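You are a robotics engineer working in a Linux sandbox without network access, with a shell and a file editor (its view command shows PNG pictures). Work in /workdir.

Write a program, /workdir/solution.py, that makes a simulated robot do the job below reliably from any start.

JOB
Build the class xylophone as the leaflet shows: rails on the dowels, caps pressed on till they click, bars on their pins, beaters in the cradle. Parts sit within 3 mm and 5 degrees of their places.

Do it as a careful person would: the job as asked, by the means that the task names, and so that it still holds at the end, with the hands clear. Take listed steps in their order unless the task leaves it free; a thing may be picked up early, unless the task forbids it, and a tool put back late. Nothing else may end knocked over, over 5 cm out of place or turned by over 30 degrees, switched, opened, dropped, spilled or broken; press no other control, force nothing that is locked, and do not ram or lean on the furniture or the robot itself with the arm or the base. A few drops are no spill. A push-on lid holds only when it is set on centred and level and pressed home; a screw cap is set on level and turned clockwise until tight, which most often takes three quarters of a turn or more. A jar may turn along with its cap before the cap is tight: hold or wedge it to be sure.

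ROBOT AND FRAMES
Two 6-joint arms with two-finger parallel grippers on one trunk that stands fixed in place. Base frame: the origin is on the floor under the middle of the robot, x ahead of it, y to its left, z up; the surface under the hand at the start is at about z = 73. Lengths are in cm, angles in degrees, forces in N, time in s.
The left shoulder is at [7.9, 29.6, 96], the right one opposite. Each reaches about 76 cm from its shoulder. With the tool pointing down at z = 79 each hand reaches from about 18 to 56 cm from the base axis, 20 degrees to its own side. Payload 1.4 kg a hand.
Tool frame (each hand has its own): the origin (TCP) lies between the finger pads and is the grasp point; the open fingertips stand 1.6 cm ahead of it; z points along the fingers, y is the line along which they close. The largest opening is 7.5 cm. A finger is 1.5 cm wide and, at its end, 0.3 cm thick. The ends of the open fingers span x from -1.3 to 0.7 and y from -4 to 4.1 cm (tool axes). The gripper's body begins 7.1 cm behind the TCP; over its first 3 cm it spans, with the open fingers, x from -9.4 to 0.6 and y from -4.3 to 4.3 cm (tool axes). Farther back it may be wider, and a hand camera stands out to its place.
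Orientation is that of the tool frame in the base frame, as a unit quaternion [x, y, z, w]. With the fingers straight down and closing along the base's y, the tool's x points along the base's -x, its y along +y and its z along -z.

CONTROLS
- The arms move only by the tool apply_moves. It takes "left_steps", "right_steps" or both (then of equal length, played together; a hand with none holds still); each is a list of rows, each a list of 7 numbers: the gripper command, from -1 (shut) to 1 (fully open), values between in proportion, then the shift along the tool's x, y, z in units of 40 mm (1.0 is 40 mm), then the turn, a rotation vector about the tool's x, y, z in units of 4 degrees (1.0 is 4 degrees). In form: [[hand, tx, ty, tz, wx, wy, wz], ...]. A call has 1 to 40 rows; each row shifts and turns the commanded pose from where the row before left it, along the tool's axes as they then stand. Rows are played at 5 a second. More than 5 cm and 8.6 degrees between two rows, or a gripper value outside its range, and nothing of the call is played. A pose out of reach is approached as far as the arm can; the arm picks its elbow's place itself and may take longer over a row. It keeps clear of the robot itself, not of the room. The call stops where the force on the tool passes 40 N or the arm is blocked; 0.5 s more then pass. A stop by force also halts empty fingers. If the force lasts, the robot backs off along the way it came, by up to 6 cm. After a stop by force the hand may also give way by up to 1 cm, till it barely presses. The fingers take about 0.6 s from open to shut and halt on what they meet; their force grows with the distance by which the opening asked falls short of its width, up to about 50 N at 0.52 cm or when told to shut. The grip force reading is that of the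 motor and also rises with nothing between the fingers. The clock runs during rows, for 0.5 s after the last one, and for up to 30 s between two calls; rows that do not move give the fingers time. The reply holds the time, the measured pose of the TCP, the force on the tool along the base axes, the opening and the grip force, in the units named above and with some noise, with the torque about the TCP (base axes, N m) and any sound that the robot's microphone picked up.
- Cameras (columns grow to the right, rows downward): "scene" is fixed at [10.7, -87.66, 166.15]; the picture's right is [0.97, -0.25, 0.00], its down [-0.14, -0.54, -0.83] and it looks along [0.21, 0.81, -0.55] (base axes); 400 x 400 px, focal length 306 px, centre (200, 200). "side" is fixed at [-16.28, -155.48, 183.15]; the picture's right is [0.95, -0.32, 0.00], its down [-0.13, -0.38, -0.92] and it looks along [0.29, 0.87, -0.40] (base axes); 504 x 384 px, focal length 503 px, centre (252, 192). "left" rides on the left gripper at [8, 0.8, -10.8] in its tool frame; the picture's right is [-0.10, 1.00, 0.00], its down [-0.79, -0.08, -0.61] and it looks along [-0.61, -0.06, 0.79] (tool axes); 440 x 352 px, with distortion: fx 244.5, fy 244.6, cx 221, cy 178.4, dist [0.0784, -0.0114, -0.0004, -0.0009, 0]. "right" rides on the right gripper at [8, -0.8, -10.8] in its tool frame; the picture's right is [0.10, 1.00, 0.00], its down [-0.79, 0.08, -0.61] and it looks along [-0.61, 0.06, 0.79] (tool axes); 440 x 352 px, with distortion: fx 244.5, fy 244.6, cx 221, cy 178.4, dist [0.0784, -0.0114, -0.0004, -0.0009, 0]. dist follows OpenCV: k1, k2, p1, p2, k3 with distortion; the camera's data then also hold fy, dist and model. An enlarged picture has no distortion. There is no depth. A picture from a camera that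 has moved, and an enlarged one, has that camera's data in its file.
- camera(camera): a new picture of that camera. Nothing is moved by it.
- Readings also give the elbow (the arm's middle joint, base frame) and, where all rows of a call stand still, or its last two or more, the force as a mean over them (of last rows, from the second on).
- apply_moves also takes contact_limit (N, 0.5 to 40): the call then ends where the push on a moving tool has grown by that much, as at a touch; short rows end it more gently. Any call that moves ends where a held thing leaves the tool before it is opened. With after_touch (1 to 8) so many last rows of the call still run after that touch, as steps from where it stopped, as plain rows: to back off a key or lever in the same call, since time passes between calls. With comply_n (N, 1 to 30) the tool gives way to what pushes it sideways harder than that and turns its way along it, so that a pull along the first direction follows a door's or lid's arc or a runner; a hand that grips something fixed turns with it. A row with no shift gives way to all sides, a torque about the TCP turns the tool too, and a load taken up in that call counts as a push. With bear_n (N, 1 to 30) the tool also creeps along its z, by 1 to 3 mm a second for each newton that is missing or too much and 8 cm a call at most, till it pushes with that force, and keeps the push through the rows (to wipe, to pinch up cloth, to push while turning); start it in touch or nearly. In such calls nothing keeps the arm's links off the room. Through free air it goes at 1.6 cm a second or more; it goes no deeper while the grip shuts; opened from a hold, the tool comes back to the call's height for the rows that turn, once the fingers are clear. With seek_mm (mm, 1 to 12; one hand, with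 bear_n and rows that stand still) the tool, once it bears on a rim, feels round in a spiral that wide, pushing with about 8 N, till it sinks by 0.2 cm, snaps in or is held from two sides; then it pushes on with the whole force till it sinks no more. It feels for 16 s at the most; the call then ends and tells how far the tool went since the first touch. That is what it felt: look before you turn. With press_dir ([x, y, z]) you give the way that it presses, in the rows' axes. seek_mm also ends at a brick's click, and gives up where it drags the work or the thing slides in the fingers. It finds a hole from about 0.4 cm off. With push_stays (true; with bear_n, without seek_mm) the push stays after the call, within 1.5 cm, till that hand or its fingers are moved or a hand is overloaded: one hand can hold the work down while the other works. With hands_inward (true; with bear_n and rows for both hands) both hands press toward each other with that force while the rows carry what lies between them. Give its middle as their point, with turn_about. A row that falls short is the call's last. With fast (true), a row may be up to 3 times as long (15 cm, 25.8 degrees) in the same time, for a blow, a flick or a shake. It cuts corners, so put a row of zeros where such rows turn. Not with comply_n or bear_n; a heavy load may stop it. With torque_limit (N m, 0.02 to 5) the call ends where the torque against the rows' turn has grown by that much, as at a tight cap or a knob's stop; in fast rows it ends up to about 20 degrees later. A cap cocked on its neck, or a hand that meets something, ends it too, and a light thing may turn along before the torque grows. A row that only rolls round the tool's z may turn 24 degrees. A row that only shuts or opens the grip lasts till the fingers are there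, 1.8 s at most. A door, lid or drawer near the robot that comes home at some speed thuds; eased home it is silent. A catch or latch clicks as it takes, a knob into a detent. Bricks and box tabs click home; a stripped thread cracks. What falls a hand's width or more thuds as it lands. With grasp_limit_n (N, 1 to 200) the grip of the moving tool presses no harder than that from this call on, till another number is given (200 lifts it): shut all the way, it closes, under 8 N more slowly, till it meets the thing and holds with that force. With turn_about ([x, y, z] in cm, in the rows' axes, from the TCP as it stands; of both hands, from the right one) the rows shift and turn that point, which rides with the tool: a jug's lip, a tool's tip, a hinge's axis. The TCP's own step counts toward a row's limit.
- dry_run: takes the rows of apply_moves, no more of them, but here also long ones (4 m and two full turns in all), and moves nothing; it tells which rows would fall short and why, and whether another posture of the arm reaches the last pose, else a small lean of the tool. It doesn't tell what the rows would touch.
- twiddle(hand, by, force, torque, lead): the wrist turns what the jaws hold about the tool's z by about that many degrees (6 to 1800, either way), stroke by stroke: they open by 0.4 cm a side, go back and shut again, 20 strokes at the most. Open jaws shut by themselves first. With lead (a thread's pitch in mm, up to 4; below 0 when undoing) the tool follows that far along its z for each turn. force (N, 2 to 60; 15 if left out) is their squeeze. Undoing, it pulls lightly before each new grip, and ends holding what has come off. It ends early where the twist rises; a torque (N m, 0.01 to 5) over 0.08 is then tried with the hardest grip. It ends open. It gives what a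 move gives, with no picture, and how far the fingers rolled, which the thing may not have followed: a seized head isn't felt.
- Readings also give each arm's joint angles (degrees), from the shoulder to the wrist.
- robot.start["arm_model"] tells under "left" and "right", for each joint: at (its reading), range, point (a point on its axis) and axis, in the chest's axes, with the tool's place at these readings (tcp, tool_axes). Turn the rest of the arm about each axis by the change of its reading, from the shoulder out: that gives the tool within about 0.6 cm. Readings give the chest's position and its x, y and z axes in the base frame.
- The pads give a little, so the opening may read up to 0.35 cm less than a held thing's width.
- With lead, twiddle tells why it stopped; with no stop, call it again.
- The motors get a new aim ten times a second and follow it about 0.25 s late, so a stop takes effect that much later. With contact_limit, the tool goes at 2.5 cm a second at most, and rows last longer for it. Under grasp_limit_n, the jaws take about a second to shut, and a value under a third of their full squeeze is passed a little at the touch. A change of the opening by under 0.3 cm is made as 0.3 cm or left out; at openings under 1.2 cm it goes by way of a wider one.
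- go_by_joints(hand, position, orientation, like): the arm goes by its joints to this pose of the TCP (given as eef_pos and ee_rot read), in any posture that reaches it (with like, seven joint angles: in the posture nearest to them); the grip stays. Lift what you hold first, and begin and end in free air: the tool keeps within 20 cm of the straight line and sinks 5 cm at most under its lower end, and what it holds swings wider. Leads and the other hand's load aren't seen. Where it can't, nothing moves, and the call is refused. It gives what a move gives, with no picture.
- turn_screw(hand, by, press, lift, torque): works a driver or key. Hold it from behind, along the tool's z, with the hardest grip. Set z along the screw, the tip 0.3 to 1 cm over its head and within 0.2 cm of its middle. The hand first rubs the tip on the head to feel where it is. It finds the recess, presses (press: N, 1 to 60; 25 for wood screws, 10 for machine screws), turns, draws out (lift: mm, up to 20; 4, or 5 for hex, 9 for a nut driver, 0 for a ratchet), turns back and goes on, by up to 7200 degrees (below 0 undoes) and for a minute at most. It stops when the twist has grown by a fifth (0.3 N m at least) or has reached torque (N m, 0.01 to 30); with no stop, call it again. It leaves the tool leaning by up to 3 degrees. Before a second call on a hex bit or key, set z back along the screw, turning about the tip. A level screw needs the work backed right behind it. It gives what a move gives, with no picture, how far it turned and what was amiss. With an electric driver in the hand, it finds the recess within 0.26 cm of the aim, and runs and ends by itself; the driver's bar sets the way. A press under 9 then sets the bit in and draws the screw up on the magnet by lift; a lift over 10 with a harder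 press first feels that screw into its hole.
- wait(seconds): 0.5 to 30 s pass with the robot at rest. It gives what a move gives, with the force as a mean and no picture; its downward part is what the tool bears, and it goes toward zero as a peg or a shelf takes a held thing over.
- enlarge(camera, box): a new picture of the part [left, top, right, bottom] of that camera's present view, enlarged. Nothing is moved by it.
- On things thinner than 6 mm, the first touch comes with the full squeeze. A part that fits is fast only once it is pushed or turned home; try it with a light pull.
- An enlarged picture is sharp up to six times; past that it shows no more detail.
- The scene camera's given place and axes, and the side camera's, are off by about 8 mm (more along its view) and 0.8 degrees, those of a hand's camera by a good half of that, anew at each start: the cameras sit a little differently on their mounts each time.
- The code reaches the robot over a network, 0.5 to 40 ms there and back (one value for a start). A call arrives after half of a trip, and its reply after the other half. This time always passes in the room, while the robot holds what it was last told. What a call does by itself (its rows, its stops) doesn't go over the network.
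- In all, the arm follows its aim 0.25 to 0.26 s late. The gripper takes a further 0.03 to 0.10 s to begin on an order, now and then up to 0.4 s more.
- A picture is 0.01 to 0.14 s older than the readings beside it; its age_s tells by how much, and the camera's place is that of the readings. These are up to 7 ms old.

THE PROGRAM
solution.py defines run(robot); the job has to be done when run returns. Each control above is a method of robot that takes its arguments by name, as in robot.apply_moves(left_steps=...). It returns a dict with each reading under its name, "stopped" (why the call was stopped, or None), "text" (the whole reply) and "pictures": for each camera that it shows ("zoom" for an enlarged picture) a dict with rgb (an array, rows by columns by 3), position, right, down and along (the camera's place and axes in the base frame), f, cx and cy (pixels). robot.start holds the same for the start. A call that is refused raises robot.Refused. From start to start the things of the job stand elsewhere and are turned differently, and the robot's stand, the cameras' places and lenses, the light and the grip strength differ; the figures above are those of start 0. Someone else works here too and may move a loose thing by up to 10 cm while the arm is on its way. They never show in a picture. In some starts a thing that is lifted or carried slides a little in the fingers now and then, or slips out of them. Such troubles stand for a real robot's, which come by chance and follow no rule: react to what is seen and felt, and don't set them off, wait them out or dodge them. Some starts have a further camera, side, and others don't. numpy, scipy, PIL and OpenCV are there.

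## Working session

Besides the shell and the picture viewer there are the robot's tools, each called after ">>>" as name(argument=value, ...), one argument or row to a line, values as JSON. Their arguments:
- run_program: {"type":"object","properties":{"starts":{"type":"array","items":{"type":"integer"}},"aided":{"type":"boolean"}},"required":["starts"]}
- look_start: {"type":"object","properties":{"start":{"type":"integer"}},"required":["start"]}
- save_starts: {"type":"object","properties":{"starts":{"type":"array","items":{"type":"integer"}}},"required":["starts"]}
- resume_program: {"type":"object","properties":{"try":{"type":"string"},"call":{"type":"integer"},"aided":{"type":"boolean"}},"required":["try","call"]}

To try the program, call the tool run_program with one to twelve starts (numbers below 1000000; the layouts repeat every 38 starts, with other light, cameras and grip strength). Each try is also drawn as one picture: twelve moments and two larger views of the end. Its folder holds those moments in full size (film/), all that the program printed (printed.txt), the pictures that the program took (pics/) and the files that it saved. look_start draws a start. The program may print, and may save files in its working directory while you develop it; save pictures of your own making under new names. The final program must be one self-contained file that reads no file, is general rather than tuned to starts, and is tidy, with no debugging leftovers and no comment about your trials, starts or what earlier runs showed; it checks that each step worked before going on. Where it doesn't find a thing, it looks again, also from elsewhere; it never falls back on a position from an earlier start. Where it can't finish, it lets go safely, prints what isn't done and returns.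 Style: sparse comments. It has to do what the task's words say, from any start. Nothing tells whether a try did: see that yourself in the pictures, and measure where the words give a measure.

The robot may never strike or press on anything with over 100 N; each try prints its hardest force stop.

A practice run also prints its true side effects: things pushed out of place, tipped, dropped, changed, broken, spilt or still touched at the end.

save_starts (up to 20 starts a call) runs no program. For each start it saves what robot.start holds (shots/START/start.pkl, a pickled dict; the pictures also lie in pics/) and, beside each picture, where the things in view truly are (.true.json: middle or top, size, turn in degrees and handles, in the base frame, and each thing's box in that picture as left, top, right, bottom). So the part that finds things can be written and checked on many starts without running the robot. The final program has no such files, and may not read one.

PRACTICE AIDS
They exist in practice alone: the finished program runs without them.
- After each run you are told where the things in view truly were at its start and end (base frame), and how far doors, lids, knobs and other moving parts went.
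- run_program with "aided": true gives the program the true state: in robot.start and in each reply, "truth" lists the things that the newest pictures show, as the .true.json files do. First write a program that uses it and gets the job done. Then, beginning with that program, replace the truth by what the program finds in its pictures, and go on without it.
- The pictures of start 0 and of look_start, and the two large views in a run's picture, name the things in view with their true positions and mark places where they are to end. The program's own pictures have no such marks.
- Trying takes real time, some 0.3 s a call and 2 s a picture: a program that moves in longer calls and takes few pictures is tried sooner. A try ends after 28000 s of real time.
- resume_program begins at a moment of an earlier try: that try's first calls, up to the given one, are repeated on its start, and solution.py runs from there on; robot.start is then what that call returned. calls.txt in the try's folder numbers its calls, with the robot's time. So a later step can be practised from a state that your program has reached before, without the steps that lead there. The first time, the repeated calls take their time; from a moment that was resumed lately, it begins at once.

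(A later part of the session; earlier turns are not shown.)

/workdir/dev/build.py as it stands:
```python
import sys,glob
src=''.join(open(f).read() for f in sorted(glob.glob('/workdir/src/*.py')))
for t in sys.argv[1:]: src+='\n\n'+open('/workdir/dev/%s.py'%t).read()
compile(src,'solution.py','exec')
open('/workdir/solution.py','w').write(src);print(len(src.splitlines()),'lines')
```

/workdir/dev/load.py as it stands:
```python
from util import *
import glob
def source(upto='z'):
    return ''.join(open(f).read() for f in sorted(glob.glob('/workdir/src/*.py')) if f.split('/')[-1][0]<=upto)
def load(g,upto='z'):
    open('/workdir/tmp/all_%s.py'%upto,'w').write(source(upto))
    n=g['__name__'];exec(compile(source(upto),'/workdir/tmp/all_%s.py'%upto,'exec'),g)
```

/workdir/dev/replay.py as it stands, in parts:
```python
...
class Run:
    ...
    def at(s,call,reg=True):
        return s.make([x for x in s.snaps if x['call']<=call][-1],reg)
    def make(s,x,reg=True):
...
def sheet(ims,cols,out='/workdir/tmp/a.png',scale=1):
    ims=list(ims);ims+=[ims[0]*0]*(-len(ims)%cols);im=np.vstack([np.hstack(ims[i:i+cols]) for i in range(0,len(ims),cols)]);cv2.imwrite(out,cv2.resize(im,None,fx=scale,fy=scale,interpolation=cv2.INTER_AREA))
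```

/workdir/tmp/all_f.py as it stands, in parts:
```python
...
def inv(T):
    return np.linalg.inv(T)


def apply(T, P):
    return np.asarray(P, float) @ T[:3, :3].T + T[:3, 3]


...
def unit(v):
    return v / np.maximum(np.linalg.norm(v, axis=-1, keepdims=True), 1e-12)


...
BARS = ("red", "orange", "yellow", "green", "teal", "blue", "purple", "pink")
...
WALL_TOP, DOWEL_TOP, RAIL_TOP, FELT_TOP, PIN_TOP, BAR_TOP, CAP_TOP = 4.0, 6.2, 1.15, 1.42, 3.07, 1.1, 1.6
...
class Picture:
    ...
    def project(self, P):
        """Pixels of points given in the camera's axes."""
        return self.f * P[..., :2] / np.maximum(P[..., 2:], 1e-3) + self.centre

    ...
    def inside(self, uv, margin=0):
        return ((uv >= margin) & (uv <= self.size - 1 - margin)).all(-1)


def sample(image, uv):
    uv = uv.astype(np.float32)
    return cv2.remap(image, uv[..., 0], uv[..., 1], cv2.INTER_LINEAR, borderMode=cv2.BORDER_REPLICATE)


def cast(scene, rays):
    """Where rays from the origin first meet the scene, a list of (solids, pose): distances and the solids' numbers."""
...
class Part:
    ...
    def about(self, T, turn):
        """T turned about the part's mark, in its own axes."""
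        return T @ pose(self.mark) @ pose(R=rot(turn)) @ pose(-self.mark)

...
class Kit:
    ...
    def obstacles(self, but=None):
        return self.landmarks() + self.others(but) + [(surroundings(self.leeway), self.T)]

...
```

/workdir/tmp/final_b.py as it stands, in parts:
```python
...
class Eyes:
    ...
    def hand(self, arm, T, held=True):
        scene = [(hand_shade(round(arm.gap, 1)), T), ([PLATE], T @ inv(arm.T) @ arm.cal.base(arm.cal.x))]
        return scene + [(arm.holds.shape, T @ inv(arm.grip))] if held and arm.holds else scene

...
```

>>> run_program(
  starts=[513,514,515,516,517,518,519,520,521,522,523,524],
)

```text
start 513: the program ran to its end; ended at 1268 s after 1112 calls; force stops 0; side effects: none; picture: runs/035_start513/film.png
truly, at the start (base frame, cm): pinned felt rail middle [35.3, -11.0, 75.7], turned -90.0 degrees; pinned felt rail middle [39.3, -11.0, 75.7], turned -90.0 degrees; red note bar middle [56.7, -36.6, 74.7], turned -90.0 degrees; orange note bar middle [56.7, 19.5, 74.7], turned -90.0 degrees; yellow note bar middle [56.7, -46.4, 74.7], turned -90.0 degrees; green note bar middle [56.7, 9.7, 74.7], turned -90.0 degrees; teal note bar middle [56.7, -31.7, 74.7], turned -90.0 degrees; blue note bar middle [56.7, 24.4, 74.7], turned -90.0 degrees; purple note bar middle [56.7, -41.5, 74.7], turned -90.0 degrees; pink note bar middle [56.7, 14.6, 74.7], turned -90.0 degrees; xylophone beater middle [54.9, 29.2, 76.1], turned 91.0 degrees; xylophone beater middle [54.8, -51.2, 76.1], turned 91.0 degrees; black dowel cap middle [47.7, 24.2, 75.0], turned 164.0 degrees; black dowel cap middle [37.8, 20.9, 75.0], turned -88.0 degrees; black dowel cap middle [44.4, -46.6, 75.0], turned 142.0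 degrees; xylophone work board middle [49.6, -11.0, 74.8], turned -90.0 degrees
truly, at the end (base frame, cm): pinned felt rail middle [54.1, -10.9, 79.7], turned -87.0 degrees; pinned felt rail middle [62.1, -11.0, 79.7], turned -94.0 degrees; red note bar middle [58.2, 0.3, 80.2], turned -91.0 degrees; orange note bar middle [58.2, -2.8, 80.2], turned -91.0 degrees; yellow note bar middle [58.1, -6.0, 80.2], turned -91.0 degrees; green note bar middle [58.2, -9.2, 80.2], turned 89.0 degrees; teal note bar middle [58.2, -12.4, 80.2], turned -90.0 degrees; blue note bar middle [58.2, -15.6, 80.2], turned -90.0 degrees; purple note bar middle [58.1, -18.8, 80.2], turned -90.0 degrees; pink note bar middle [58.1, -22.2, 80.2], turned -90.0 degrees; xylophone beater middle [44.6, -11.9, 76.9], turned 180.0 degrees; xylophone beater middle [48.0, -11.9, 76.9], turned 0.0 degrees; black dowel cap middle [53.2, 4.7, 80.2], turned 122.0 degrees; black dowel cap middle [63.1, 4.6, 80.2], turned -148.0 degrees; black dowel cap middle [61.1, -26.7, 80.2], turned 124.0 degrees
rai@56 rai@134 cap@179 cap@224 cap@268 cap@316 set90 lose cap set20 lose cap red@455 ora@498 yel@548 gre@591 set0 tea@667 blu@711 set0 pur@785 pin@843 set0 bea@916 [949 fingers don't get down around beater] [957 beater has moved] bea@1006 [1014 beater has moved] | looks 8 real 1438

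start 514: the program ran to its end; ended at 1043 s after 938 calls; force stops 0; side effects: none; picture: runs/035_start514/film.png
truly, at the start (base frame, cm): pinned felt rail middle [25.3, -1.0, 75.7], turned -90.0 degrees; pinned felt rail middle [29.3, -1.0, 75.7], turned -90.0 degrees; red note bar middle [46.7, -26.6, 74.7], turned -90.0 degrees; orange note bar middle [26.5, 29.8, 74.7], turned 23.0 degrees; yellow note bar middle [46.7, -36.4, 74.7], turned -90.0 degrees; green note bar middle [46.7, 19.7, 74.7], turned -90.0 degrees; teal note bar middle [46.7, -21.7, 74.7], turned -90.0 degrees; blue note bar middle [46.7, 34.4, 74.7], turned -90.0 degrees; purple note bar middle [25.6, -28.7, 74.7], turned -146.0 degrees; pink note bar middle [42.5, 26.7, 74.7], turned 74.0 degrees; xylophone beater middle [44.9, 39.2, 76.1], turned 91.0 degrees; xylophone beater middle [44.9, -41.2, 76.1], turned 91.0 degrees; black dowel cap middle [33.7, 34.7, 75.0], turned -178.0 degrees; black dowel cap middle [32.2, -20.3, 75.0], turned -60.0 degrees; black dowel cap middle [49.5, -32.8, 75.0], turned -155.0 degrees; xylophone work board middle [39.6, -1.0, 74.8], turned -90.0 degrees
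truly, at the end (base frame, cm): pinned felt rail middle [44.1, -0.9, 79.7], turned -86.0 degrees; pinned felt rail middle [52.1, -0.9, 79.7], turned -93.0 degrees; red note bar middle [48.2, 10.4, 80.2], turned 90.0 degrees; orange note bar middle [48.0, 7.2, 80.2], turned 90.0 degrees; yellow note bar middle [48.1, 4.0, 80.2], turned -90.0 degrees; green note bar middle [48.3, 0.8, 80.2], turned -90.0 degrees; teal note bar middle [48.2, -2.4, 80.2], turned -90.0 degrees; blue note bar middle [48.2, -5.6, 80.2], turned -90.0 degrees; purple note bar middle [48.3, -8.8, 80.2], turned -90.0 degrees; pink note bar middle [48.2, -12.1, 80.2], turned -90.0 degrees; xylophone beater middle [37.9, -1.9, 76.9], turned 0.0 degrees; xylophone beater middle [34.8, -2.0, 76.9], turned -180.0 degrees; black dowel cap middle [53.1, 14.7, 80.2], turned 75.0 degrees; black power lead middle [61.1, -39.1, 73.3]; purple patch lead middle [61.1, 38.0, 73.3]; black power plug middle [59.0, -27.9, 73.6], turned 0.0 degrees
rai@55 set0 rai@131 cap@177 cap@223 cap@271 cap@316 red@360 set0 ora@431 yel@475 gre@519 lose green [526 green bar isn't where it was] tea@579 blu@621 pur@666 pin@715 set0 bea@793 bea@836 | looks 7 real 1207

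start 515: the program ran to its end; ended at 1038 s after 946 calls; force stops 0; side effects: none; picture: runs/035_start515/film.png
truly, at the start (base frame, cm): pinned felt rail middle [25.3, -16.0, 75.7], turned -90.0 degrees; pinned felt rail middle [29.3, -16.0, 75.7], turned -90.0 degrees; red note bar middle [46.7, -41.6, 74.7], turned -90.0 degrees; orange note bar middle [46.7, 14.5, 74.7], turned -90.0 degrees; yellow note bar middle [50.2, -45.7, 74.7], turned 89.0 degrees; green note bar middle [46.7, 4.7, 74.7], turned -90.0 degrees; teal note bar middle [46.7, -36.7, 74.7], turned -90.0 degrees; blue note bar middle [43.8, 19.2, 74.7], turned -98.0 degrees; purple note bar middle [26.9, -46.6, 74.7], turned 41.0 degrees; pink note bar middle [31.2, 20.5, 74.7], turned 5.0 degrees; xylophone beater middle [44.9, 24.2, 76.1], turned 90.0 degrees; xylophone beater middle [44.8, -56.2, 76.1], turned 90.0 degrees; black dowel cap middle [26.3, 14.4, 75.0], turned -156.0 degrees; black dowel cap middle [22.1, -6.8, 73.8], turned 126.0 degrees; black dowel cap middle [39.9, -45.6, 75.0], turned 125.0 degrees; black dowel cap middle [52.6, -59.9, 73.8], turned -85.0 degrees
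truly, at the end (base frame, cm): pinned felt rail middle [44.1, -15.9, 79.7], turned -86.0 degrees; pinned felt rail middle [52.1, -15.9, 79.7], turned -93.0 degrees; red note bar middle [48.1, -4.7, 80.2], turned -90.0 degrees; orange note bar middle [48.2, -7.8, 80.2], turned -90.0 degrees; yellow note bar middle [48.0, -11.1, 80.2], turned 89.0 degrees; green note bar middle [48.0, -14.2, 80.2], turned -90.0 degrees; teal note bar middle [48.1, -17.4, 80.2], turned -90.0 degrees; blue note bar middle [48.1, -20.6, 80.2], turned -90.0 degrees; purple note bar middle [48.2, -23.8, 80.2], turned 90.0 degrees; pink note bar middle [48.1, -27.1, 80.2], turned -90.0 degrees; xylophone beater middle [34.7, -17.1, 76.9], turned 0.0 degrees; xylophone beater middle [38.0, -16.9, 76.9], turned 0.0 degrees; black dowel cap middle [51.1, -31.6, 80.2], turned 138.0 degrees; black dowel cap middle [45.1, -31.6, 80.2], turned 29.0 degrees; black power plug middle [59.0, -43.0, 73.6], turned 0.0 degrees; black power lead middle [61.1, -54.2, 73.3]
rai@58 rai@102 cap@149 cap@193 cap@236 [256 cap has moved] cap@300 red@358 ora@404 yel@453 gre@499 tea@542 blu@586 set0 pur@663 pin@707 bea@751 bea@795 [844 beater isn't seated] | looks 6 real 1253

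start 516: the program ran to its end; ended at 962 s after 879 calls; force stops 0; side effects: none; picture: runs/035_start516/film.png
truly, at the start (base frame, cm): pinned felt rail middle [30.3, -6.0, 75.7], turned -90.0 degrees; pinned felt rail middle [34.3, -6.0, 75.7], turned -90.0 degrees; red note bar middle [51.7, -31.6, 74.7], turned -90.0 degrees; orange note bar middle [51.7, 24.5, 74.7], turned -90.0 degrees; yellow note bar middle [51.7, -41.4, 74.7], turned -90.0 degrees; green note bar middle [51.7, 14.7, 74.7], turned -90.0 degrees; teal note bar middle [51.7, -26.7, 74.7], turned -90.0 degrees; blue note bar middle [51.7, 29.4, 74.7], turned -90.0 degrees; purple note bar middle [51.7, -36.5, 74.7], turned -90.0 degrees; pink note bar middle [33.5, 25.5, 74.7], turned -94.0 degrees; xylophone beater middle [49.9, 34.2, 76.1], turned 91.0 degrees; xylophone beater middle [49.8, -46.2, 76.1], turned 91.0 degrees; black dowel cap middle [45.1, 18.0, 75.0], turned 92.0 degrees; black dowel cap middle [31.1, 13.6, 75.0], turned 149.0 degrees; black dowel cap middle [34.8, -38.1, 75.0], turned 50.0 degrees; black dowel cap middle [29.2, -26.1, 75.0], turned -71.0 degrees
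truly, at the end (base frame, cm): pinned felt rail middle [49.1, -5.9, 79.7], turned -86.0 degrees; pinned felt rail middle [57.1, -6.0, 79.7], turned -94.0 degrees; red note bar middle [53.1, 5.4, 80.2], turned -90.0 degrees; orange note bar middle [53.0, 2.2, 80.2], turned -90.0 degrees; yellow note bar middle [53.1, -1.1, 80.2], turned -92.0 degrees; green note bar middle [53.1, -4.3, 80.2], turned -91.0 degrees; teal note bar middle [53.0, -7.4, 80.2], turned -90.0 degrees; blue note bar middle [53.1, -10.6, 80.2], turned 90.0 degrees; purple note bar middle [53.1, -13.8, 80.2], turned -90.0 degrees; pink note bar middle [53.1, -17.2, 80.2], turned 90.0 degrees; xylophone beater middle [43.0, -7.0, 76.9], turned 0.0 degrees; xylophone beater middle [39.6, -7.1, 76.9], turned 0.0 degrees; black dowel cap middle [48.2, 9.7, 80.2], turned 72.0 degrees; black dowel cap middle [58.1, 9.7, 80.2], turned 83.0 degrees; black dowel cap middle [50.1, -21.7, 80.2], turned -28.0 degrees; black power lead middle [66.1, -44.2, 73.3]
rai@55 rai@97 cap@145 cap@190 cap@239 cap@286 red@340 ora@382 yel@421 gre@466 tea@508 blu@551 set0 pur@622 pin@664 set0 bea@738 bea@780 | looks 6 real 1108

start 517: the program ran to its end; ended at 1027 s after 929 calls; force stops 0; side effects: none; picture: runs/035_start517/film.png
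truly, at the start (base frame, cm): pinned felt rail middle [30.3, -11.0, 75.7], turned -90.0 degrees; pinned felt rail middle [34.3, -11.0, 75.7], turned -90.0 degrees; red note bar middle [51.7, -36.6, 74.7], turned -90.0 degrees; orange note bar middle [51.7, 19.5, 74.7], turned -90.0 degrees; yellow note bar middle [51.7, -46.4, 74.7], turned -90.0 degrees; green note bar middle [51.7, 9.7, 74.7], turned -90.0 degrees; teal note bar middle [34.0, -35.7, 74.7], turned 61.0 degrees; blue note bar middle [51.7, 24.4, 74.7], turned -90.0 degrees; purple note bar middle [51.7, -41.5, 74.7], turned -90.0 degrees; pink note bar middle [51.7, 14.6, 74.7], turned -90.0 degrees; xylophone beater middle [49.9, 29.2, 76.1], turned 91.0 degrees; xylophone beater middle [49.8, -51.2, 76.1], turned 91.0 degrees; black dowel cap middle [32.9, 22.7, 75.0], turned -91.0 degrees; black dowel cap middle [29.2, 15.7, 75.0], turned -163.0 degrees; black dowel cap middle [35.1, -47.8, 75.0], turned -68.0 degrees; black dowel cap middle [38.4, -45.3, 75.0], turned 179.0 degrees
truly, at the end (base frame, cm): pinned felt rail middle [49.1, -10.9, 79.7], turned -87.0 degrees; pinned felt rail middle [57.1, -10.9, 79.7], turned -93.0 degrees; red note bar middle [53.2, 0.4, 80.2], turned -90.0 degrees; orange note bar middle [53.1, -2.8, 80.2], turned -90.0 degrees; yellow note bar middle [53.1, -6.1, 80.2], turned -92.0 degrees; green note bar middle [53.1, -9.2, 80.2], turned -90.0 degrees; teal note bar middle [53.2, -12.4, 80.2], turned 90.0 degrees; blue note bar middle [53.2, -15.6, 80.2], turned 90.0 degrees; purple note bar middle [53.2, -18.8, 80.2], turned -90.0 degrees; pink note bar middle [53.2, -22.2, 80.2], turned 90.0 degrees; xylophone beater middle [42.8, -11.8, 76.9],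 turned 0.0 degrees; xylophone beater middle [39.8, -12.0, 76.9], turned -180.0 degrees; black dowel cap middle [58.1, 4.7, 80.2], turned -169.0 degrees; black dowel cap middle [48.1, 4.7, 80.2], turned -71.0 degrees; black power plug middle [64.0, -38.0, 73.6], turned 0.0 degrees; black power lead middle [66.1, -49.2, 73.3]
rai@53 rai@97 cap@142 [186 stopped in row 5 (left hand): arm was blocked;] cap@189 cap@242 cap@288 red@337 ora@414 yel@456 gre@501 tea@545 blu@590 set0 pur@668 pin@714 set0 bea@787 bea@830 | looks 6 real 1201

start 518: the program ran to its end; ended at 1163 s after 997 calls; force stops 0; side effects: none; picture: runs/035_start518/film.png
truly, at the start (base frame, cm): pinned felt rail middle [30.3, 4.0, 75.7], turned -90.0 degrees; pinned felt rail middle [26.3, -7.4, 74.5], turned 88.0 degrees; red note bar middle [51.7, -21.6, 74.7], turned -90.0 degrees; orange note bar middle [35.8, 41.0, 74.7], turned -8.0 degrees; yellow note bar middle [51.7, -31.4, 74.7], turned -90.0 degrees; green note bar middle [51.7, 24.7, 74.7], turned -90.0 degrees; teal note bar middle [51.7, -16.7, 74.7], turned -90.0 degrees; blue note bar middle [51.7, 39.4, 74.7], turned -90.0 degrees; purple note bar middle [51.7, -26.5, 74.7], turned -90.0 degrees; pink note bar middle [58.5, 29.3, 74.7], turned -88.0 degrees; xylophone beater middle [49.9, 44.2, 76.1], turned 91.0 degrees; xylophone beater middle [49.8, -36.2, 76.1], turned 91.0 degrees; black dowel cap middle [42.7, 35.5, 75.0], turned -161.0 degrees; black dowel cap middle [47.0, 31.1, 75.0], turned 7.0 degrees; black dowel cap middle [35.2, -28.5, 75.0], turned -91.0 degrees; black dowel cap middle [33.9, -17.9, 75.0], turned 109.0 degrees
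truly, at the end (base frame, cm): pinned felt rail middle [57.1, 4.1, 79.7], turned -94.0 degrees; pinned felt rail middle [49.1, 4.1, 79.7], turned -87.0 degrees; red note bar middle [53.2, 15.4, 80.2], turned 90.0 degrees; orange note bar middle [53.0, 12.0, 80.2], turned -91.0 degrees; yellow note bar middle [53.2, 8.9, 80.2], turned 89.0 degrees; green note bar middle [53.2, 5.7, 80.2], turned -91.0 degrees; teal note bar middle [53.1, 2.6, 80.2], turned -90.0 degrees; blue note bar middle [53.2, -0.6, 80.2], turned -90.0 degrees; purple note bar middle [53.1, -3.8, 80.2], turned -90.0 degrees; pink note bar middle [53.1, -7.2, 80.2], turned 91.0 degrees; xylophone beater middle [43.0, 3.0, 76.9], turned 0.0 degrees; xylophone beater middle [39.6, 3.0, 76.9], turned 180.0 degrees; black dowel cap middle [58.1, 19.6, 80.2], turned 80.0 degrees; black dowel cap middle [48.2, 19.7, 80.2], turned 10.0 degrees; black dowel cap middle [50.1, -11.7, 80.2], turned -100.0 degrees; purple jack plug middle [64.0, 32.2, 73.6], turned 180.0 degrees
rai@57 set0 rai@129 cap@172 cap@217 cap@265 cap@317 lose cap [324 cap isn't where it was] red@375 set0 ora@451 yel@493 set0 gre@565 tea@610 blu@653 pur@695 pin@737 set0 bea@807 [822 beater has moved] [830 beater has moved] bea@871 set2 | looks 7 real 1315

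start 519: the program ran to its end; ended at 1122 s after 1033 calls; force stops 0; side effects: none; picture: runs/035_start519/film.png
truly, at the start (base frame, cm): pinned felt rail middle [30.3, 4.0, 75.7], turned -90.0 degrees; pinned felt rail middle [34.3, 4.0, 75.7], turned -90.0 degrees; red note bar middle [51.7, -21.6, 74.7], turned -90.0 degrees; orange note bar middle [51.7, 34.5, 74.7], turned -90.0 degrees; yellow note bar middle [51.7, -31.4, 74.7], turned -90.0 degrees; green note bar middle [51.7, 24.7, 74.7], turned -90.0 degrees; teal note bar middle [32.6, -26.2, 74.7], turned -27.0 degrees; blue note bar middle [36.5, 34.9, 74.7], turned -178.0 degrees; purple note bar middle [51.7, -26.5, 74.7], turned -90.0 degrees; pink note bar middle [51.7, 29.6, 74.7], turned -90.0 degrees; xylophone beater middle [49.9, 44.2, 76.1], turned 90.0 degrees; xylophone beater middle [49.8, -36.2, 76.1], turned 90.0 degrees; black dowel cap middle [34.1, 22.9, 75.0], turned -82.0 degrees; black dowel cap middle [26.2, 22.0, 73.8], turned 102.0 degrees; black dowel cap middle [40.7, -31.1, 75.0], turned 10.0 degrees; black dowel cap middle [41.8, -26.0, 75.0], turned 48.0 degrees
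truly, at the end (base frame, cm): pinned felt rail middle [49.0, 4.1, 79.7], turned -86.0 degrees; pinned felt rail middle [57.0, 4.0, 79.7], turned -93.0 degrees; red note bar middle [53.0, 15.4, 80.2], turned 90.0 degrees; orange note bar middle [53.0, 12.2, 80.2], turned -90.0 degrees; yellow note bar middle [53.1, 9.0, 80.2], turned 90.0 degrees; green note bar middle [53.1, 5.8, 80.2], turned -90.0 degrees; teal note bar middle [53.1, 2.6, 80.2], turned -90.0 degrees; blue note bar middle [53.1, -0.6, 80.2], turned 90.0 degrees; purple note bar middle [53.1, -3.9, 80.2], turned -92.0 degrees; pink note bar middle [53.0, -7.1, 80.2], turned -90.0 degrees; xylophone beater middle [42.9, 3.1, 76.9], turned -1.0 degrees; xylophone beater middle [39.6, 3.1, 76.9], turned 0.0 degrees; black dowel cap middle [58.0, 19.7, 80.2], turned -121.0 degrees; black dowel cap middle [48.1, 19.7, 80.2], turned 64.0 degrees; black dowel cap middle [50.1, -11.7, 80.2], turned 49.0 degrees; black dowel cap middle [56.1, -11.6, 80.2], turned 37.0 degrees
rai@54 rai@100 cap@146 cap@193 cap@239 cap@286 red@335 set0 ora@419 yel@464 set0 gre@588 tea@630 blu@677 pur@721 pin@762 bea@800 [862 beater isn't seated] bea@908 set2 | looks 6 real 1287

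start 520: the program ran to its end; ended at 1088 s after 977 calls; force stops 0; side effects: none; picture: runs/035_start520/film.png
truly, at the start (base frame, cm): pinned felt rail middle [25.3, -16.0, 75.7], turned -90.0 degrees; pinned felt rail middle [29.3, -16.0, 75.7], turned -90.0 degrees; red note bar middle [46.7, -41.6, 74.7], turned -90.0 degrees; orange note bar middle [46.7, 14.5, 74.7], turned -90.0 degrees; yellow note bar middle [40.2, -51.8, 74.7], turned 91.0 degrees; green note bar middle [46.7, 4.7, 74.7], turned -90.0 degrees; teal note bar middle [25.4, -42.7, 74.7], turned 24.0 degrees; blue note bar middle [46.7, 19.4, 74.7], turned -90.0 degrees; purple note bar middle [46.7, -46.5, 74.7], turned -90.0 degrees; pink note bar middle [52.9, 9.1, 74.7], turned -85.0 degrees; xylophone beater middle [44.9, 24.2, 76.1], turned 91.0 degrees; xylophone beater middle [44.8, -56.2, 76.1], turned 91.0 degrees; black dowel cap middle [34.5, 12.7, 75.0], turned 125.0 degrees; black dowel cap middle [21.6, -13.8, 73.8], turned 112.0 degrees; black dowel cap middle [42.3, -37.2, 75.0], turned -43.0 degrees; black dowel cap middle [36.6, -46.4, 75.0], turned -139.0 degrees
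truly, at the end (base frame, cm): pinned felt rail middle [44.0, -15.9, 79.7], turned -86.0 degrees; pinned felt rail middle [52.0, -16.0, 79.7], turned -94.0 degrees; red note bar middle [48.1, -4.7, 80.2], turned -91.0 degrees; orange note bar middle [48.0, -7.8, 80.2], turned -90.0 degrees; yellow note bar middle [48.2, -11.0, 80.2], turned 90.0 degrees; green note bar middle [48.1, -14.2, 80.2], turned -90.0 degrees; teal note bar middle [47.9, -17.4, 80.2], turned 90.0 degrees; blue note bar middle [48.1, -20.6, 80.2], turned -90.0 degrees; purple note bar middle [48.2, -24.0, 80.2], turned -92.0 degrees; pink note bar middle [48.2, -27.2, 80.2], turned -90.0 degrees; xylophone beater middle [34.6, -17.0, 76.9], turned 0.0 degrees; xylophone beater middle [37.9, -17.0, 76.9], turned 0.0 degrees; black dowel cap middle [43.1, -0.3, 80.2], turned 148.0 degrees; black dowel cap middle [45.0, -31.7, 80.2], turned 78.0 degrees; black dowel cap middle [53.1, -0.4, 80.2], turned -15.0 degrees; black dowel cap middle [51.1, -31.7, 80.2], turned 135.0 degrees
rai@111 rai@172 cap@217 cap@260 lose teal cap@302 cap@354 set0 red@433 ora@478 yel@522 gre@566 tea@609 blu@652 set0 [694 fingers don't get down around blue bar] [703 blue bar has moved] pur@746 pin@792 bea@834 bea@875 | looks 18 real 1231

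start 521: the program ran to its end; ended at 1291 s after 886 calls; force stops 0; side effects: none; picture: runs/035_start521/film.png
truly, at the start (base frame, cm): pinned felt rail middle [35.3, -6.0, 75.7], turned -90.0 degrees; pinned felt rail middle [39.3, -6.0, 75.7], turned -90.0 degrees; red note bar middle [49.3, -32.3, 74.7], turned -90.0 degrees; orange note bar middle [56.7, 24.5, 74.7], turned -90.0 degrees; yellow note bar middle [56.7, -41.4, 74.7], turned -90.0 degrees; green note bar middle [56.7, 14.7, 74.7], turned -90.0 degrees; teal note bar middle [56.7, -26.7, 74.7], turned -90.0 degrees; blue note bar middle [38.3, 27.0, 74.7], turned -116.0 degrees; purple note bar middle [53.6, -37.0, 74.7], turned 85.0 degrees; pink note bar middle [56.7, 19.6, 74.7], turned -90.0 degrees; xylophone beater middle [54.9, 34.2, 76.1], turned 91.0 degrees; xylophone beater middle [54.8, -46.2, 76.1], turned 91.0 degrees; black dowel cap middle [46.9, 17.0, 75.0], turned -103.0 degrees; black dowel cap middle [45.4, -42.4, 75.0], turned 53.0 degrees; black dowel cap middle [33.9, -32.0, 75.0], turned 71.0 degrees
truly, at the end (base frame, cm): pinned felt rail middle [54.1, -5.9, 79.7], turned -87.0 degrees; pinned felt rail middle [62.1, -6.0, 79.7], turned -94.0 degrees; red note bar middle [58.2, 5.3, 80.2], turned 88.0 degrees; orange note bar middle [58.2, 2.0, 80.2], turned -92.0 degrees; yellow note bar middle [58.2, -1.2, 80.2], turned -92.0 degrees; green note bar middle [58.2, -4.2, 80.2], turned -91.0 degrees; teal note bar middle [58.2, -7.5, 80.2], turned -90.0 degrees; blue note bar middle [36.9, 15.1, 74.7], turned -180.0 degrees; purple note bar middle [53.6, -37.0, 74.7], turned 85.0 degrees; pink note bar middle [56.7, 19.6, 74.7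], turned -90.0 degrees; xylophone beater middle [54.9, 34.2, 76.1], turned 91.0 degrees; xylophone beater middle [54.8, -46.2, 76.1], turned 91.0 degrees; black dowel cap middle [63.1, 9.7, 80.2], turned 179.0 degrees
Not finished: the blue bar doesn't get to its place. Still to be fitted: blue bar, purple bar, pink bar, beater, beater.
rai@57 rai@96 cap@139 [186 stopped in row 5 (left hand): arm was blocked;] cap@189 cap@232 set0 cap@309 lose cap set20 lose cap set0 red@472 set0 ora@543 yel@584 gre@629 tea@673 blu@721 set0 [755 blue bar has moved] [764 blue bar has moved] [773 blue bar has moved] [782 blue bar has moved] [791 blue bar has moved] [800 blue bar has moved] [809 blue bar has moved] [818 blue bar has moved] [827 blue bar has moved] [836 blue bar has moved] [845 blue bar has moved] [854 blue bar has moved] [863 blue bar has moved] [872 blue bar has moved] [881 blue bar has moved] [883 blue bar doesn't get to its place] | looks 14 real 1404

start 522: the program ran to its end; ended at 982 s after 943 calls; force stops 0; side effects: none; picture: runs/035_start522/film.png
truly, at the start (base frame, cm): pinned felt rail middle [24.7, -8.9, 75.7], turned 89.0 degrees; pinned felt rail middle [29.3, -16.0, 75.7], turned -90.0 degrees; red note bar middle [46.7, -41.6, 74.7], turned -90.0 degrees; orange note bar middle [29.5, 18.8, 74.7], turned -85.0 degrees; yellow note bar middle [46.7, -51.4, 74.7], turned -90.0 degrees; green note bar middle [46.7, 4.7, 74.7], turned -90.0 degrees; teal note bar middle [46.7, -36.7, 74.7], turned -90.0 degrees; blue note bar middle [48.9, 28.5, 73.5], turned -88.0 degrees; purple note bar middle [46.7, -46.5, 74.7], turned -90.0 degrees; pink note bar middle [46.7, 9.6, 74.7], turned -90.0 degrees; xylophone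 beater middle [44.9, 24.2, 76.1], turned 91.0 degrees; xylophone beater middle [44.8, -56.2, 76.1], turned 91.0 degrees; black dowel cap middle [29.4, 5.2, 75.0], turned -16.0 degrees; black dowel cap middle [55.8, 10.8, 75.0], turned 34.0 degrees; black dowel cap middle [36.1, -47.9, 75.0], turned 11.0 degrees; black dowel cap middle [29.4, -39.6, 75.0], turned -34.0 degrees
truly, at the end (base frame, cm): pinned felt rail middle [44.2, -15.9, 79.7], turned 93.0 degrees; pinned felt rail middle [52.2, -15.9, 79.7], turned -94.0 degrees; red note bar middle [48.2, -4.6, 80.2], turned -90.0 degrees; orange note bar middle [48.3, -7.8, 80.2], turned -90.0 degrees; yellow note bar middle [48.3, -11.0, 80.2], turned -91.0 degrees; green note bar middle [48.2, -14.2, 80.2], turned -90.0 degrees; teal note bar middle [48.2, -17.4, 80.2], turned -90.0 degrees; blue note bar middle [48.2, -20.6, 80.2], turned 90.0 degrees; purple note bar middle [48.2, -23.8, 80.2], turned -90.0 degrees; pink note bar middle [48.3, -27.1, 80.2], turned -90.0 degrees; xylophone beater middle [34.6, -16.9, 76.9], turned 0.0 degrees; xylophone beater middle [37.8, -17.0, 76.9], turned 0.0 degrees; black dowel cap middle [45.1, -31.6, 80.2], turned -138.0 degrees; black dowel cap middle [53.1, -0.3, 80.2], turned 33.0 degrees; black dowel cap middle [51.1, -31.7, 80.2], turned 148.0 degrees; black power plug middle [59.0, -43.0, 73.6], turned 0.0 degrees
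rai@56 rai@114 [120 rail has moved] cap@167 cap@214 cap@263 cap@314 red@357 ora@401 set0 yel@476 gre@537 tea@579 blu@627 set0 pur@707 pin@753 bea@803 bea@846 | looks 6 real 1165

start 523: the program ran to its end; ended at 1041 s after 921 calls; force stops 0; side effects: none; picture: runs/035_start523/film.png
truly, at the start (base frame, cm): pinned felt rail middle [22.1, -29.0, 75.5], turned -97.0 degrees; pinned felt rail middle [29.3, -6.0, 75.7], turned -90.0 degrees; red note bar middle [46.7, -31.6, 74.7], turned -90.0 degrees; orange note bar middle [46.7, 24.5, 74.7], turned -90.0 degrees; yellow note bar middle [46.7, -41.4, 74.7], turned -90.0 degrees; green note bar middle [24.7, 20.3, 74.7], turned -14.0 degrees; teal note bar middle [46.7, -26.7, 74.7], turned -90.0 degrees; blue note bar middle [46.7, 29.4, 74.7], turned -90.0 degrees; purple note bar middle [46.7, -36.5, 74.7], turned -90.0 degrees; pink note bar middle [49.5, 15.7, 74.7], turned -81.0 degrees; xylophone beater middle [44.9, 34.2, 76.1], turned 91.0 degrees; xylophone beater middle [44.8, -46.2, 76.1], turned 91.0 degrees; black dowel cap middle [31.7, 28.4, 75.0], turned -9.0 degrees; black dowel cap middle [37.9, 16.0, 75.0], turned 132.0 degrees; black dowel cap middle [24.7, -9.3, 75.0], turned -12.0 degrees; black dowel cap middle [29.1, -37.0, 75.0], turned 36.0 degrees
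truly, at the end (base frame, cm): pinned felt rail middle [44.1, -6.0, 79.7], turned -87.0 degrees; pinned felt rail middle [52.1, -6.0, 79.7], turned -94.0 degrees; red note bar middle [48.2, 5.3, 80.2], turned -90.0 degrees; orange note bar middle [48.2, 2.1, 80.2], turned -90.0 degrees; yellow note bar middle [48.2, -1.1, 80.2], turned -90.0 degrees; green note bar middle [48.1, -4.2, 80.2], turned -90.0 degrees; teal note bar middle [48.2, -7.4, 80.2], turned -90.0 degrees; blue note bar middle [48.2, -10.6, 80.2], turned 90.0 degrees; purple note bar middle [48.2, -13.8, 80.2], turned -90.0 degrees; pink note bar middle [48.1, -17.3, 80.2], turned 90.0 degrees; xylophone beater middle [37.9, -7.1, 76.9], turned 0.0 degrees; xylophone beater middle [34.6, -6.9, 76.9], turned 180.0 degrees; black dowel cap middle [43.2, 9.6, 80.2], turned -126.0 degrees; black dowel cap middle [53.1, 9.6, 80.2], turned -149.0 degrees; black dowel cap middle [45.1, -21.7, 80.2], turned -163.0 degrees; black power lead middle [61.1, -44.2, 73.3]
rai@57 rai@100 set0 cap@174 cap@219 cap@271 cap@317 red@363 ora@406 yel@451 gre@495 tea@538 blu@582 set0 pur@657 pin@700 set0 bea@777 bea@822 | looks 6 real 1227

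start 524: the program ran to its end; ended at 1258 s after 1071 calls; force stops 0; side effects: none; picture: runs/035_start524/film.png
truly, at the start (base frame, cm): pinned felt rail middle [35.3, -11.0, 75.7], turned -90.0 degrees; pinned felt rail middle [39.3, -11.0, 75.7], turned -90.0 degrees; red note bar middle [56.7, -36.6, 74.7], turned -90.0 degrees; orange note bar middle [37.4, 17.8, 74.7], turned -54.0 degrees; yellow note bar middle [56.7, -46.4, 74.7], turned -90.0 degrees; green note bar middle [56.7, 9.7, 74.7], turned -90.0 degrees; teal note bar middle [37.8, -37.5, 74.7], turned 149.0 degrees; blue note bar middle [56.7, 24.4, 74.7], turned -90.0 degrees; purple note bar middle [56.7, -41.5, 74.7], turned -90.0 degrees; pink note bar middle [56.7, 14.6, 74.7], turned -90.0 degrees; xylophone beater middle [54.9, 29.2, 76.1], turned 90.0 degrees; xylophone beater middle [54.8, -51.2, 76.1], turned 90.0 degrees; black dowel cap middle [31.3, 8.5, 73.8], turned -101.0 degrees; black dowel cap middle [65.8, 21.5, 75.0], turned 64.0 degrees; black dowel cap middle [39.8, -47.1, 75.0], turned -111.0 degrees; black dowel cap middle [58.7, -55.0, 73.8], turned -117.0 degrees
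truly, at the end (base frame, cm): pinned felt rail middle [62.1, -10.9, 79.7], turned -94.0 degrees; pinned felt rail middle [54.1, -10.9, 79.7], turned -86.0 degrees; red note bar middle [58.2, 0.3, 80.2], turned -91.0 degrees; orange note bar middle [58.2, -2.8, 80.2], turned -90.0 degrees; yellow note bar middle [58.2, -6.0, 80.2], turned -90.0 degrees; green note bar middle [58.2, -9.2, 80.2], turned 90.0 degrees; teal note bar middle [58.2, -12.4, 80.2], turned 90.0 degrees; blue note bar middle [58.2, -15.7, 80.2], turned -91.0 degrees; purple note bar middle [58.0, -18.8, 80.2], turned -90.0 degrees; pink note bar middle [58.1, -22.1, 80.2], turned -90.0 degrees; xylophone beater middle [47.8, -11.8, 76.9], turned 0.0 degrees; xylophone beater middle [44.6, -11.8, 76.9], turned 0.0 degrees; black dowel cap middle [53.2, 4.7, 80.2], turned -101.0 degrees; black dowel cap middle [63.1, 4.7, 80.2], turned 50.0 degrees; black dowel cap middle [61.1, -26.7, 80.2], turned -97.0 degrees; black dowel cap middle [55.1, -26.7, 80.2], turned -152.0 degrees
rai@59 rai@101 cap@150 cap@198 cap@260 lose cap cap@306 red@429 ora@471 yel@528 [545 stopped in row 5 (right hand): held thing left] lose yellow gre@595 set0 tea@668 blu@713 set0 pur@788 pin@831 set0 bea@930 bea@972 | looks 20 real 1427
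```

```bash
cd /workdir && python3 dev/build.py >/dev/null; cd runs/035_start521 && awk -F'[][ ]' '$2>=738 && $2<=775' log.txt | grep -v "step z" | cut -c1-210; ls v07[5-7]*; cd /workdir; grep -n "def view" -A22 src/f_plan.py; grep -n "def hidden" -A10 src/f_plan.py
```

```text
[742 931]   reg l OK 0.78/128 [-0.02 -0.06  0.05] [-0.02  0.03 -0.06] sd [0.03 0.04 0.03]
[742 931]   see held blue 1 [0.92] [-0.   -0.01 -0.  ] [ 0.14 -0.15  0.12] box [-17.24  20.93   4.54] tilt 0.0
[747 937]   fingers 2.88 -> 2.89
[748 939] PICK blue right at [35.5 15.  74.2] up [0. 0. 1.] pitch 25 yaw 90 cost 1.5 open 2.5+1.5 to [ 56.74 -10.8   79.62] up [0. 0. 1.] cpu 0
[750 946]   fingers 3.98 -> 3.98
[755 954]   reg r OK 0.89/90 [ 0.09 -0.05 -0.02] [-0.12 -0.03 -0.13] sd [0.03 0.03 0.03]
[755 954]   see lying blue 1 [0.84]  [-0.09  0.06  1.09] [-179.9    -0.17   -0.02] box [-17.09  21.06   1.09] tilt 179.9 
[755 954] TROUBLE the blue bar has moved
[756 955]   fingers 4.48 -> 4.45
[757 958] PICK blue left at [35.41 15.06 75.29] up [-0. -0. -1.] pitch 10 yaw -90 cost 12.0 open 2.5+1.5 to [44.5  24.52 75.3 ] up [ 0.  0. -1.] cpu 8
[760 978]   fingers 3.98 -> 3.98
[764 980]   reg l OK 0.78/115 [-0.02 -0.04  0.03] [-0.04 -0.03 -0.05] sd [0.03 0.04 0.03]
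[764 980]   detect blue 1.00 box [-17.08  21.    -0.06] up [ 0.01 -0.    1.  ] 
[764 980]   see lying blue 1 [0.95]  [ 0.   -0.06 -1.15] [-179.76   -0.27   -0.06] box [-17.08  21.    -0.06] tilt 0.3 
[764 980] TROUBLE the blue bar has moved
[765 983]   fingers 4.48 -> 4.49
[766 985] PICK blue right at [35.42 15.   74.14] up [ 0.01 -0.    1.  ] pitch 25 yaw 90 cost 1.5 open 2.5+1.5 to [ 56.74 -10.8   79.62] up [0. 0. 1.] cpu 0
[768 992]   fingers 3.98 -> 3.98
[773 1000]   reg r OK 0.90/90 [ 0.07 -0.04 -0.01] [-0.09 -0.01 -0.1 ] sd [0.03 0.03 0.03]
[773 1000]   see lying blue 1 [0.86]  [-0.    0.07  1.14] [179.82   0.22   0.02] box [-17.09  21.07   1.08] tilt 179.8 
[773 1000] TROUBLE the blue bar has moved
[774 1002]   fingers 4.48 -> 4.45
[775 1004] PICK blue left at [35.41 15.07 75.28] up [-0.  0. -1.] pitch 10 yaw -90 cost 12.0 open 2.5+1.5 to [44.5  24.52 75.3 ] up [ 0.  0. -1.] cpu 8
v0755_lying_blue.jpg
v0764_det_blue.jpg
v0764_lying_blue.jpg
v0773_lying_blue.jpg
121:def view(arm, point, height):
122-    """A tool pose that high over the point from which the camera sees it past the fingers; None if out of reach."""
123-    bearing = np.arctan2(point[1] - 30 * arm.side, point[0] - 6)
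124-    angles = np.array(list(itertools.product(np.arange(-75, 76, 15), np.arange(-35, 41, 5)))) * DEG
125-    poses = np.array([tool((0, 0, point[2] + height), yaw, pitch) for yaw, pitch in angles])
126-    cameras = poses @ arm.eye
127-    rays = cameras[:, :3, :3] @ (0, -0.25, 1)
128-    poses[:, :2, 3] = (point - cameras[:, :3, 3] + rays * (cameras[:, 2, 3:] - point[2]) / rays[:, 2:])[:, :2]
129-    cost = np.abs(angles - (0.3 * bearing, 0)) @ (0.4, 1)
130-    cost += sum(hidden(arm, poses, point - X * back) for back in (0, 3, 6))
131-    cost[arm.slack(poses) < 5 * DEG] = np.inf
132-    return poses[cost.argmin()] if np.isfinite(cost).any() else None
133-
134-
135-def crossings(arm, a, b):
136-    """Ways from pose a to pose b, straight or on the arm's own arc. A load is turned away from the table's edge."""
137-    qa, qb = arm.cal.joints(np.array([a, b]))
138-    line = b[:3, 3] - a[:3, 3]
139-    moving, turning = np.linalg.norm(line) / 3.5, np.abs(qb - qa).max() / (6.5 * DEG)
140-    rows = max(moving, turning) / (0.5 if arm.holds else 0.7)
141-    shares = 0.5 - 0.5 * np.cos(np.linspace(0, np.pi, int(rows) + 2))
142-    arc = np.array([arm.cal.tool(q) for q in qa + np.outer(shares, qb - qa)])
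143-    chord = a[:3, 3] + np.outer(shares, line)
31:def hidden(arm, T, point):
32-    """Whether the point is out of the camera's picture, or behind the hand or the robot's plate, at these poses."""
33-    back = inv(arm.cal.base(arm.cal.x))
34-    right, down, ahead = np.moveaxis(inv(T @ arm.eye)[..., :3, :] @ np.r_[point, 1], -1, 0)
35-    (x, _, z), point = np.moveaxis((back @ T @ arm.eye)[..., :3, 3], -1, 0), apply(back, point) - 1.3 * X
36-    front, _, top = PLATE.high - point
37-    behind = (x - point[0]) * top < front * np.maximum(z - point[2], top)
38-    return behind | (np.abs(right) > 0.8 * ahead) | (np.abs(down + 0.19 * ahead) > 0.41 * ahead)
39-
40-
41-def takes(relief, arm, part, T, shunned=()):
```

```bash
cd /workdir/dev && cat > t21.py <<'EOF'
from replay import *
r=Run('035_start521');ims=[]
for c in (755,764):
    e,a,pics=r.at(c);part=[p for p in e.kit.parts if p.kind=='blue'][0]
    ims+=[p.rgb[:,:,::-1] for p in pics]
sheet(ims,2)
EOF
python3 t21.py
```

```text
(no output)
```

View /workdir/tmp/a.png

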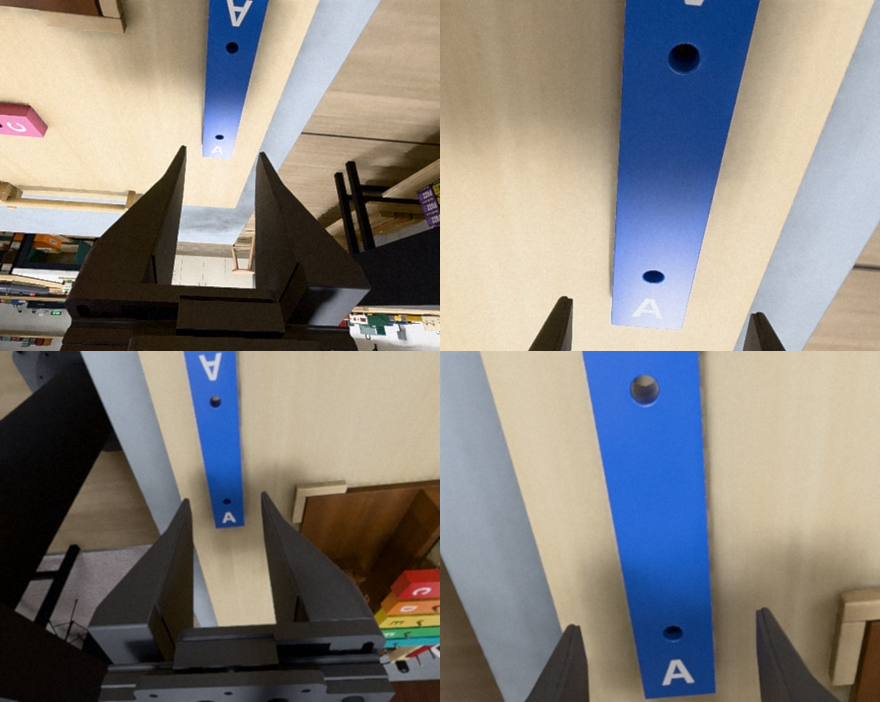

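```bash
cd /workdir && sed -n '41,120p' src/f_plan.py; grep -n "\.lose(\|\.hint" src/*.py | cut -c1-150; cd dev; cat > t22.py <<'EOF'
from replay import *
rows=[]
for d in sorted(glob.glob('/workdir/runs/03[0135]*/snaps.pkl'))[int(sys.argv[1])::2]:
    name=d.split('/')[3];r=Run(name)
    for k,x in enumerate(r.snaps[:-1]):
        if x['holds'] is not None: continue
        e,a,pics=r.make(x,False);nxt=[y for y in r.snaps[k+1:] if y['side']==x['side']]
        if not nxt: continue
        a.cal.x=np.r_[nxt[0]['cal'][0][:22],x['cal'][0][22:]]
        for part,(T,_) in zip(e.kit.parts,r.snaps[k+1]['parts']):
            if part.kind not in BARS or T is None or part.T is None or part.fitted or np.abs(T[:3,3]-part.T[:3,3]).max()>1.3 or len(pics)<2: continue
            if T[2,2]<0: T=part.about(T,X*np.pi)
            back=inv(a.T@a.eye);toward=unit(inv(back@T)[:3,3]-part.mark)[2]
            if toward<.3 or not pics[1].inside(pics[1].project(apply(back@T,part.mark))): continue
            scene=[(s,back@P) for s,P in e.kit.obstacles(part)+e.hand(a,a.T)]
            letter=np.c_[np.mgrid[-0.62:0.62:9j,-0.62:0.62:9j].reshape(2,-1).T,np.full(81,BAR_TOP)]
            for end in (1,-1):
                for plain,off in ((0,part.patch[0]/2-1.35),(1,1.6)):
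                    P=apply(back@T,letter+X*end*off)
                    if (cast(scene,unit(P))[0]>np.linalg.norm(P,axis=1)-0.3).all():
                        for pic in [pic for pic in pics if pic.inside(pic.project(P),2).all()][-1:]:
                            rows.append((name,x['call'],part.kind,plain,np.percentile(sample(pic.rgb,pic.project(P)[None])[0].astype(float),(10,90),0)))
pickle.dump(rows,open('/workdir/tmp/let%s.pkl'%sys.argv[1],'wb'))
EOF
(timeout 560 python3 t22.py 0 & timeout 560 python3 t22.py 1; wait); ls -la ../tmp/let*
```

```text
def takes(relief, arm, part, T, shunned=()):
    """The grips with which the arm can take the part at T; those that were tried before count for less."""
    grips = part.grips(T)
    grips.cost[:] += effort(arm, T @ grips.pose) + 1.5 * hidden(arm, T @ grips.pose, apply(T, part.mark))
    for tried in (G for other, G in shunned if other is arm):
        grips.cost[:] += 0.5 * np.exp(-((grips.pose - tried) ** 2).sum((1, 2)) / 0.1)
    grips = grips.only(np.isfinite(grips.cost))
    free = room(relief, T @ grips.pose, grips.width)
    grips.cost[:] += 2 * np.clip(1 - free.min(1) / 1.1, 0, None) ** 2
    return grips._replace(spares=np.clip(free / 2, 0.1, part.spare)).only(free.min(1) > -1)


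def best_move(relief, options, targets):
    """The easiest way to one of the targets with one of the arms' grips, or None."""
    moves = []
    for arm, grips in options:
        table = grips.cost + effort(arm, targets[:, None] @ grips.pose)
        t, g = np.unravel_index(np.argsort(table, None)[:min(np.isfinite(table).sum(), 600)], table.shape)
        fitting = room(relief, targets[t] @ grips.pose[g], grips.width[g], [0.1]).min(1) > 0
        for t, g in zip(t[fitting][:1], g[fitting]):
            moves.append(Move(table[t, g], arm, grips.only(g), targets[t]))
    return min(moves, key=lambda move: move.cost, default=None)


def reach_costs(options, spots):
    """For each spot, the least effort of one of the arms' grips there, with that grip's own cost."""
    best = np.full(len(spots), np.inf)
    for arm, grips in options:
        grips = grips.only(np.argsort(grips.cost)[:min(np.isfinite(grips.cost).sum(), 160)])
        best = np.minimum(best, (grips.cost + effort(arm, spots[:, None] @ grips.pose)).min(1, initial=np.inf))
    return best


def plan(kit, arms, part, targets, shunned=()):
    """The next move toward one of the targets: there at once, or to a spot on the board where the part lies better.

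    Where it will stay as it is set down, a further move has to lead on from there.
    """
    relief, best, goals = Relief(kit.obstacles(part), 0.3 * kit.leeway), None, targets
    options = [(arm, takes(relief, arm, part, part.T, shunned)) for arm in arms]
    if part.T[2, 2] > 0.5:
        best = best_move(relief, [(arm, grips.only(grips.square)) for arm, grips in options], targets)
    for level, rests in enumerate(part.rests):
        if level and part.upright(part.T) or best and (level > 1 or best.cost < 3.5):
            break
        stays, spots, ranks = part.level(rests[0]), [], []
        for rest in rests:
            spots.append(kit.spots(part, rest))
            ranks.append(reach_costs(options, spots[-1]))
            if stays:
                grips = part.grips(rest)
                costs = [grips.cost + effort(arm, goals[:, None] @ grips.pose).min(0) for arm in arms]
                ranks[-1] += reach_costs(zip(arms, (grips._replace(cost=cost) for cost in costs)), spots[-1])
        spots = np.vstack(spots)
        ranks = np.hstack(ranks) + 0.01 * np.linalg.norm(spots[:, :3, 3] - part.T[:3, 3], axis=1)
        for k in np.argsort(ranks)[:min(np.isfinite(ranks).sum(), 25)]:
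            if best and ranks[k] + 2 >= best.cost:
                break
            first, cost = best_move(relief, options, spots[k][None]), 2 if stays else 4
            if first and stays:
                second = best_move(relief, [(arm, takes(relief, arm, part, spots[k])) for arm in arms], goals)
                cost += second.cost if second else np.inf
            if first and first.cost + cost < (best.cost if best else np.inf):
                best = first._replace(cost=first.cost + cost)
        goals = np.vstack([goals, np.random.default_rng(0).permutation(spots)[:60]])
    return best


def nearest_spot(kit, arm):
    """Where the arm can most easily set down what it holds: level if it can, else at its present tilt."""
    part, relief = arm.holds, Relief(kit.obstacles(arm.holds))
    for lift, rest in itertools.product((0, 0.5, 1.2), (part.rests[0][0], part.lying(arm.T @ inv(arm.grip)))):
        spots = pose(Z * lift) @ kit.spots(part, rest)
        costs = effort(arm, spots @ arm.grip) + 0.03 * np.linalg.norm(spots[:, :3, 3] - arm.T[:3, 3], axis=1)
        spots = spots[np.argsort(costs)[:np.isfinite(costs).sum()]]
        for spot in spots[room(relief, spots @ arm.grip, arm.gap, [0.5]).min(1) > 0]:
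            return spot
    raise Trouble(f"there is no room to set the {part.name} down")


src/e_kit.py:38:        self.kind, self.T, self.last, self.hint, self.fitted = kind, None, None, (0.5, None), False
src/e_kit.py:92:        self.T, self.hint, self.fitted = None, (0.5, None), False
src/g_eyes.py:16:            part.lose()
src/g_eyes.py:245:                part.lose()
src/g_eyes.py:252:                    part.hint = max(part.hint, (sure, T), key=lambda hint: hint[0])
src/h_job.py:89:                if part.T is None and part.hint[1] is not None:
src/h_job.py:90:                    part.T = part.hint[1]
src/h_job.py:128:            part.lose()
src/h_job.py:217:            part.lose()
src/h_job.py:218:            part.hint = 0.65, part.settled(spot)
src/h_job.py:228:                        arm.holds.lose(arm.T[:3, 3])
-rw-r--r-- 1 agent agent 198817 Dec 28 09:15 ../tmp/let0.pkl
-rw-r--r-- 1 agent agent 174396 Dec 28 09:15 ../tmp/let1.pkl
```

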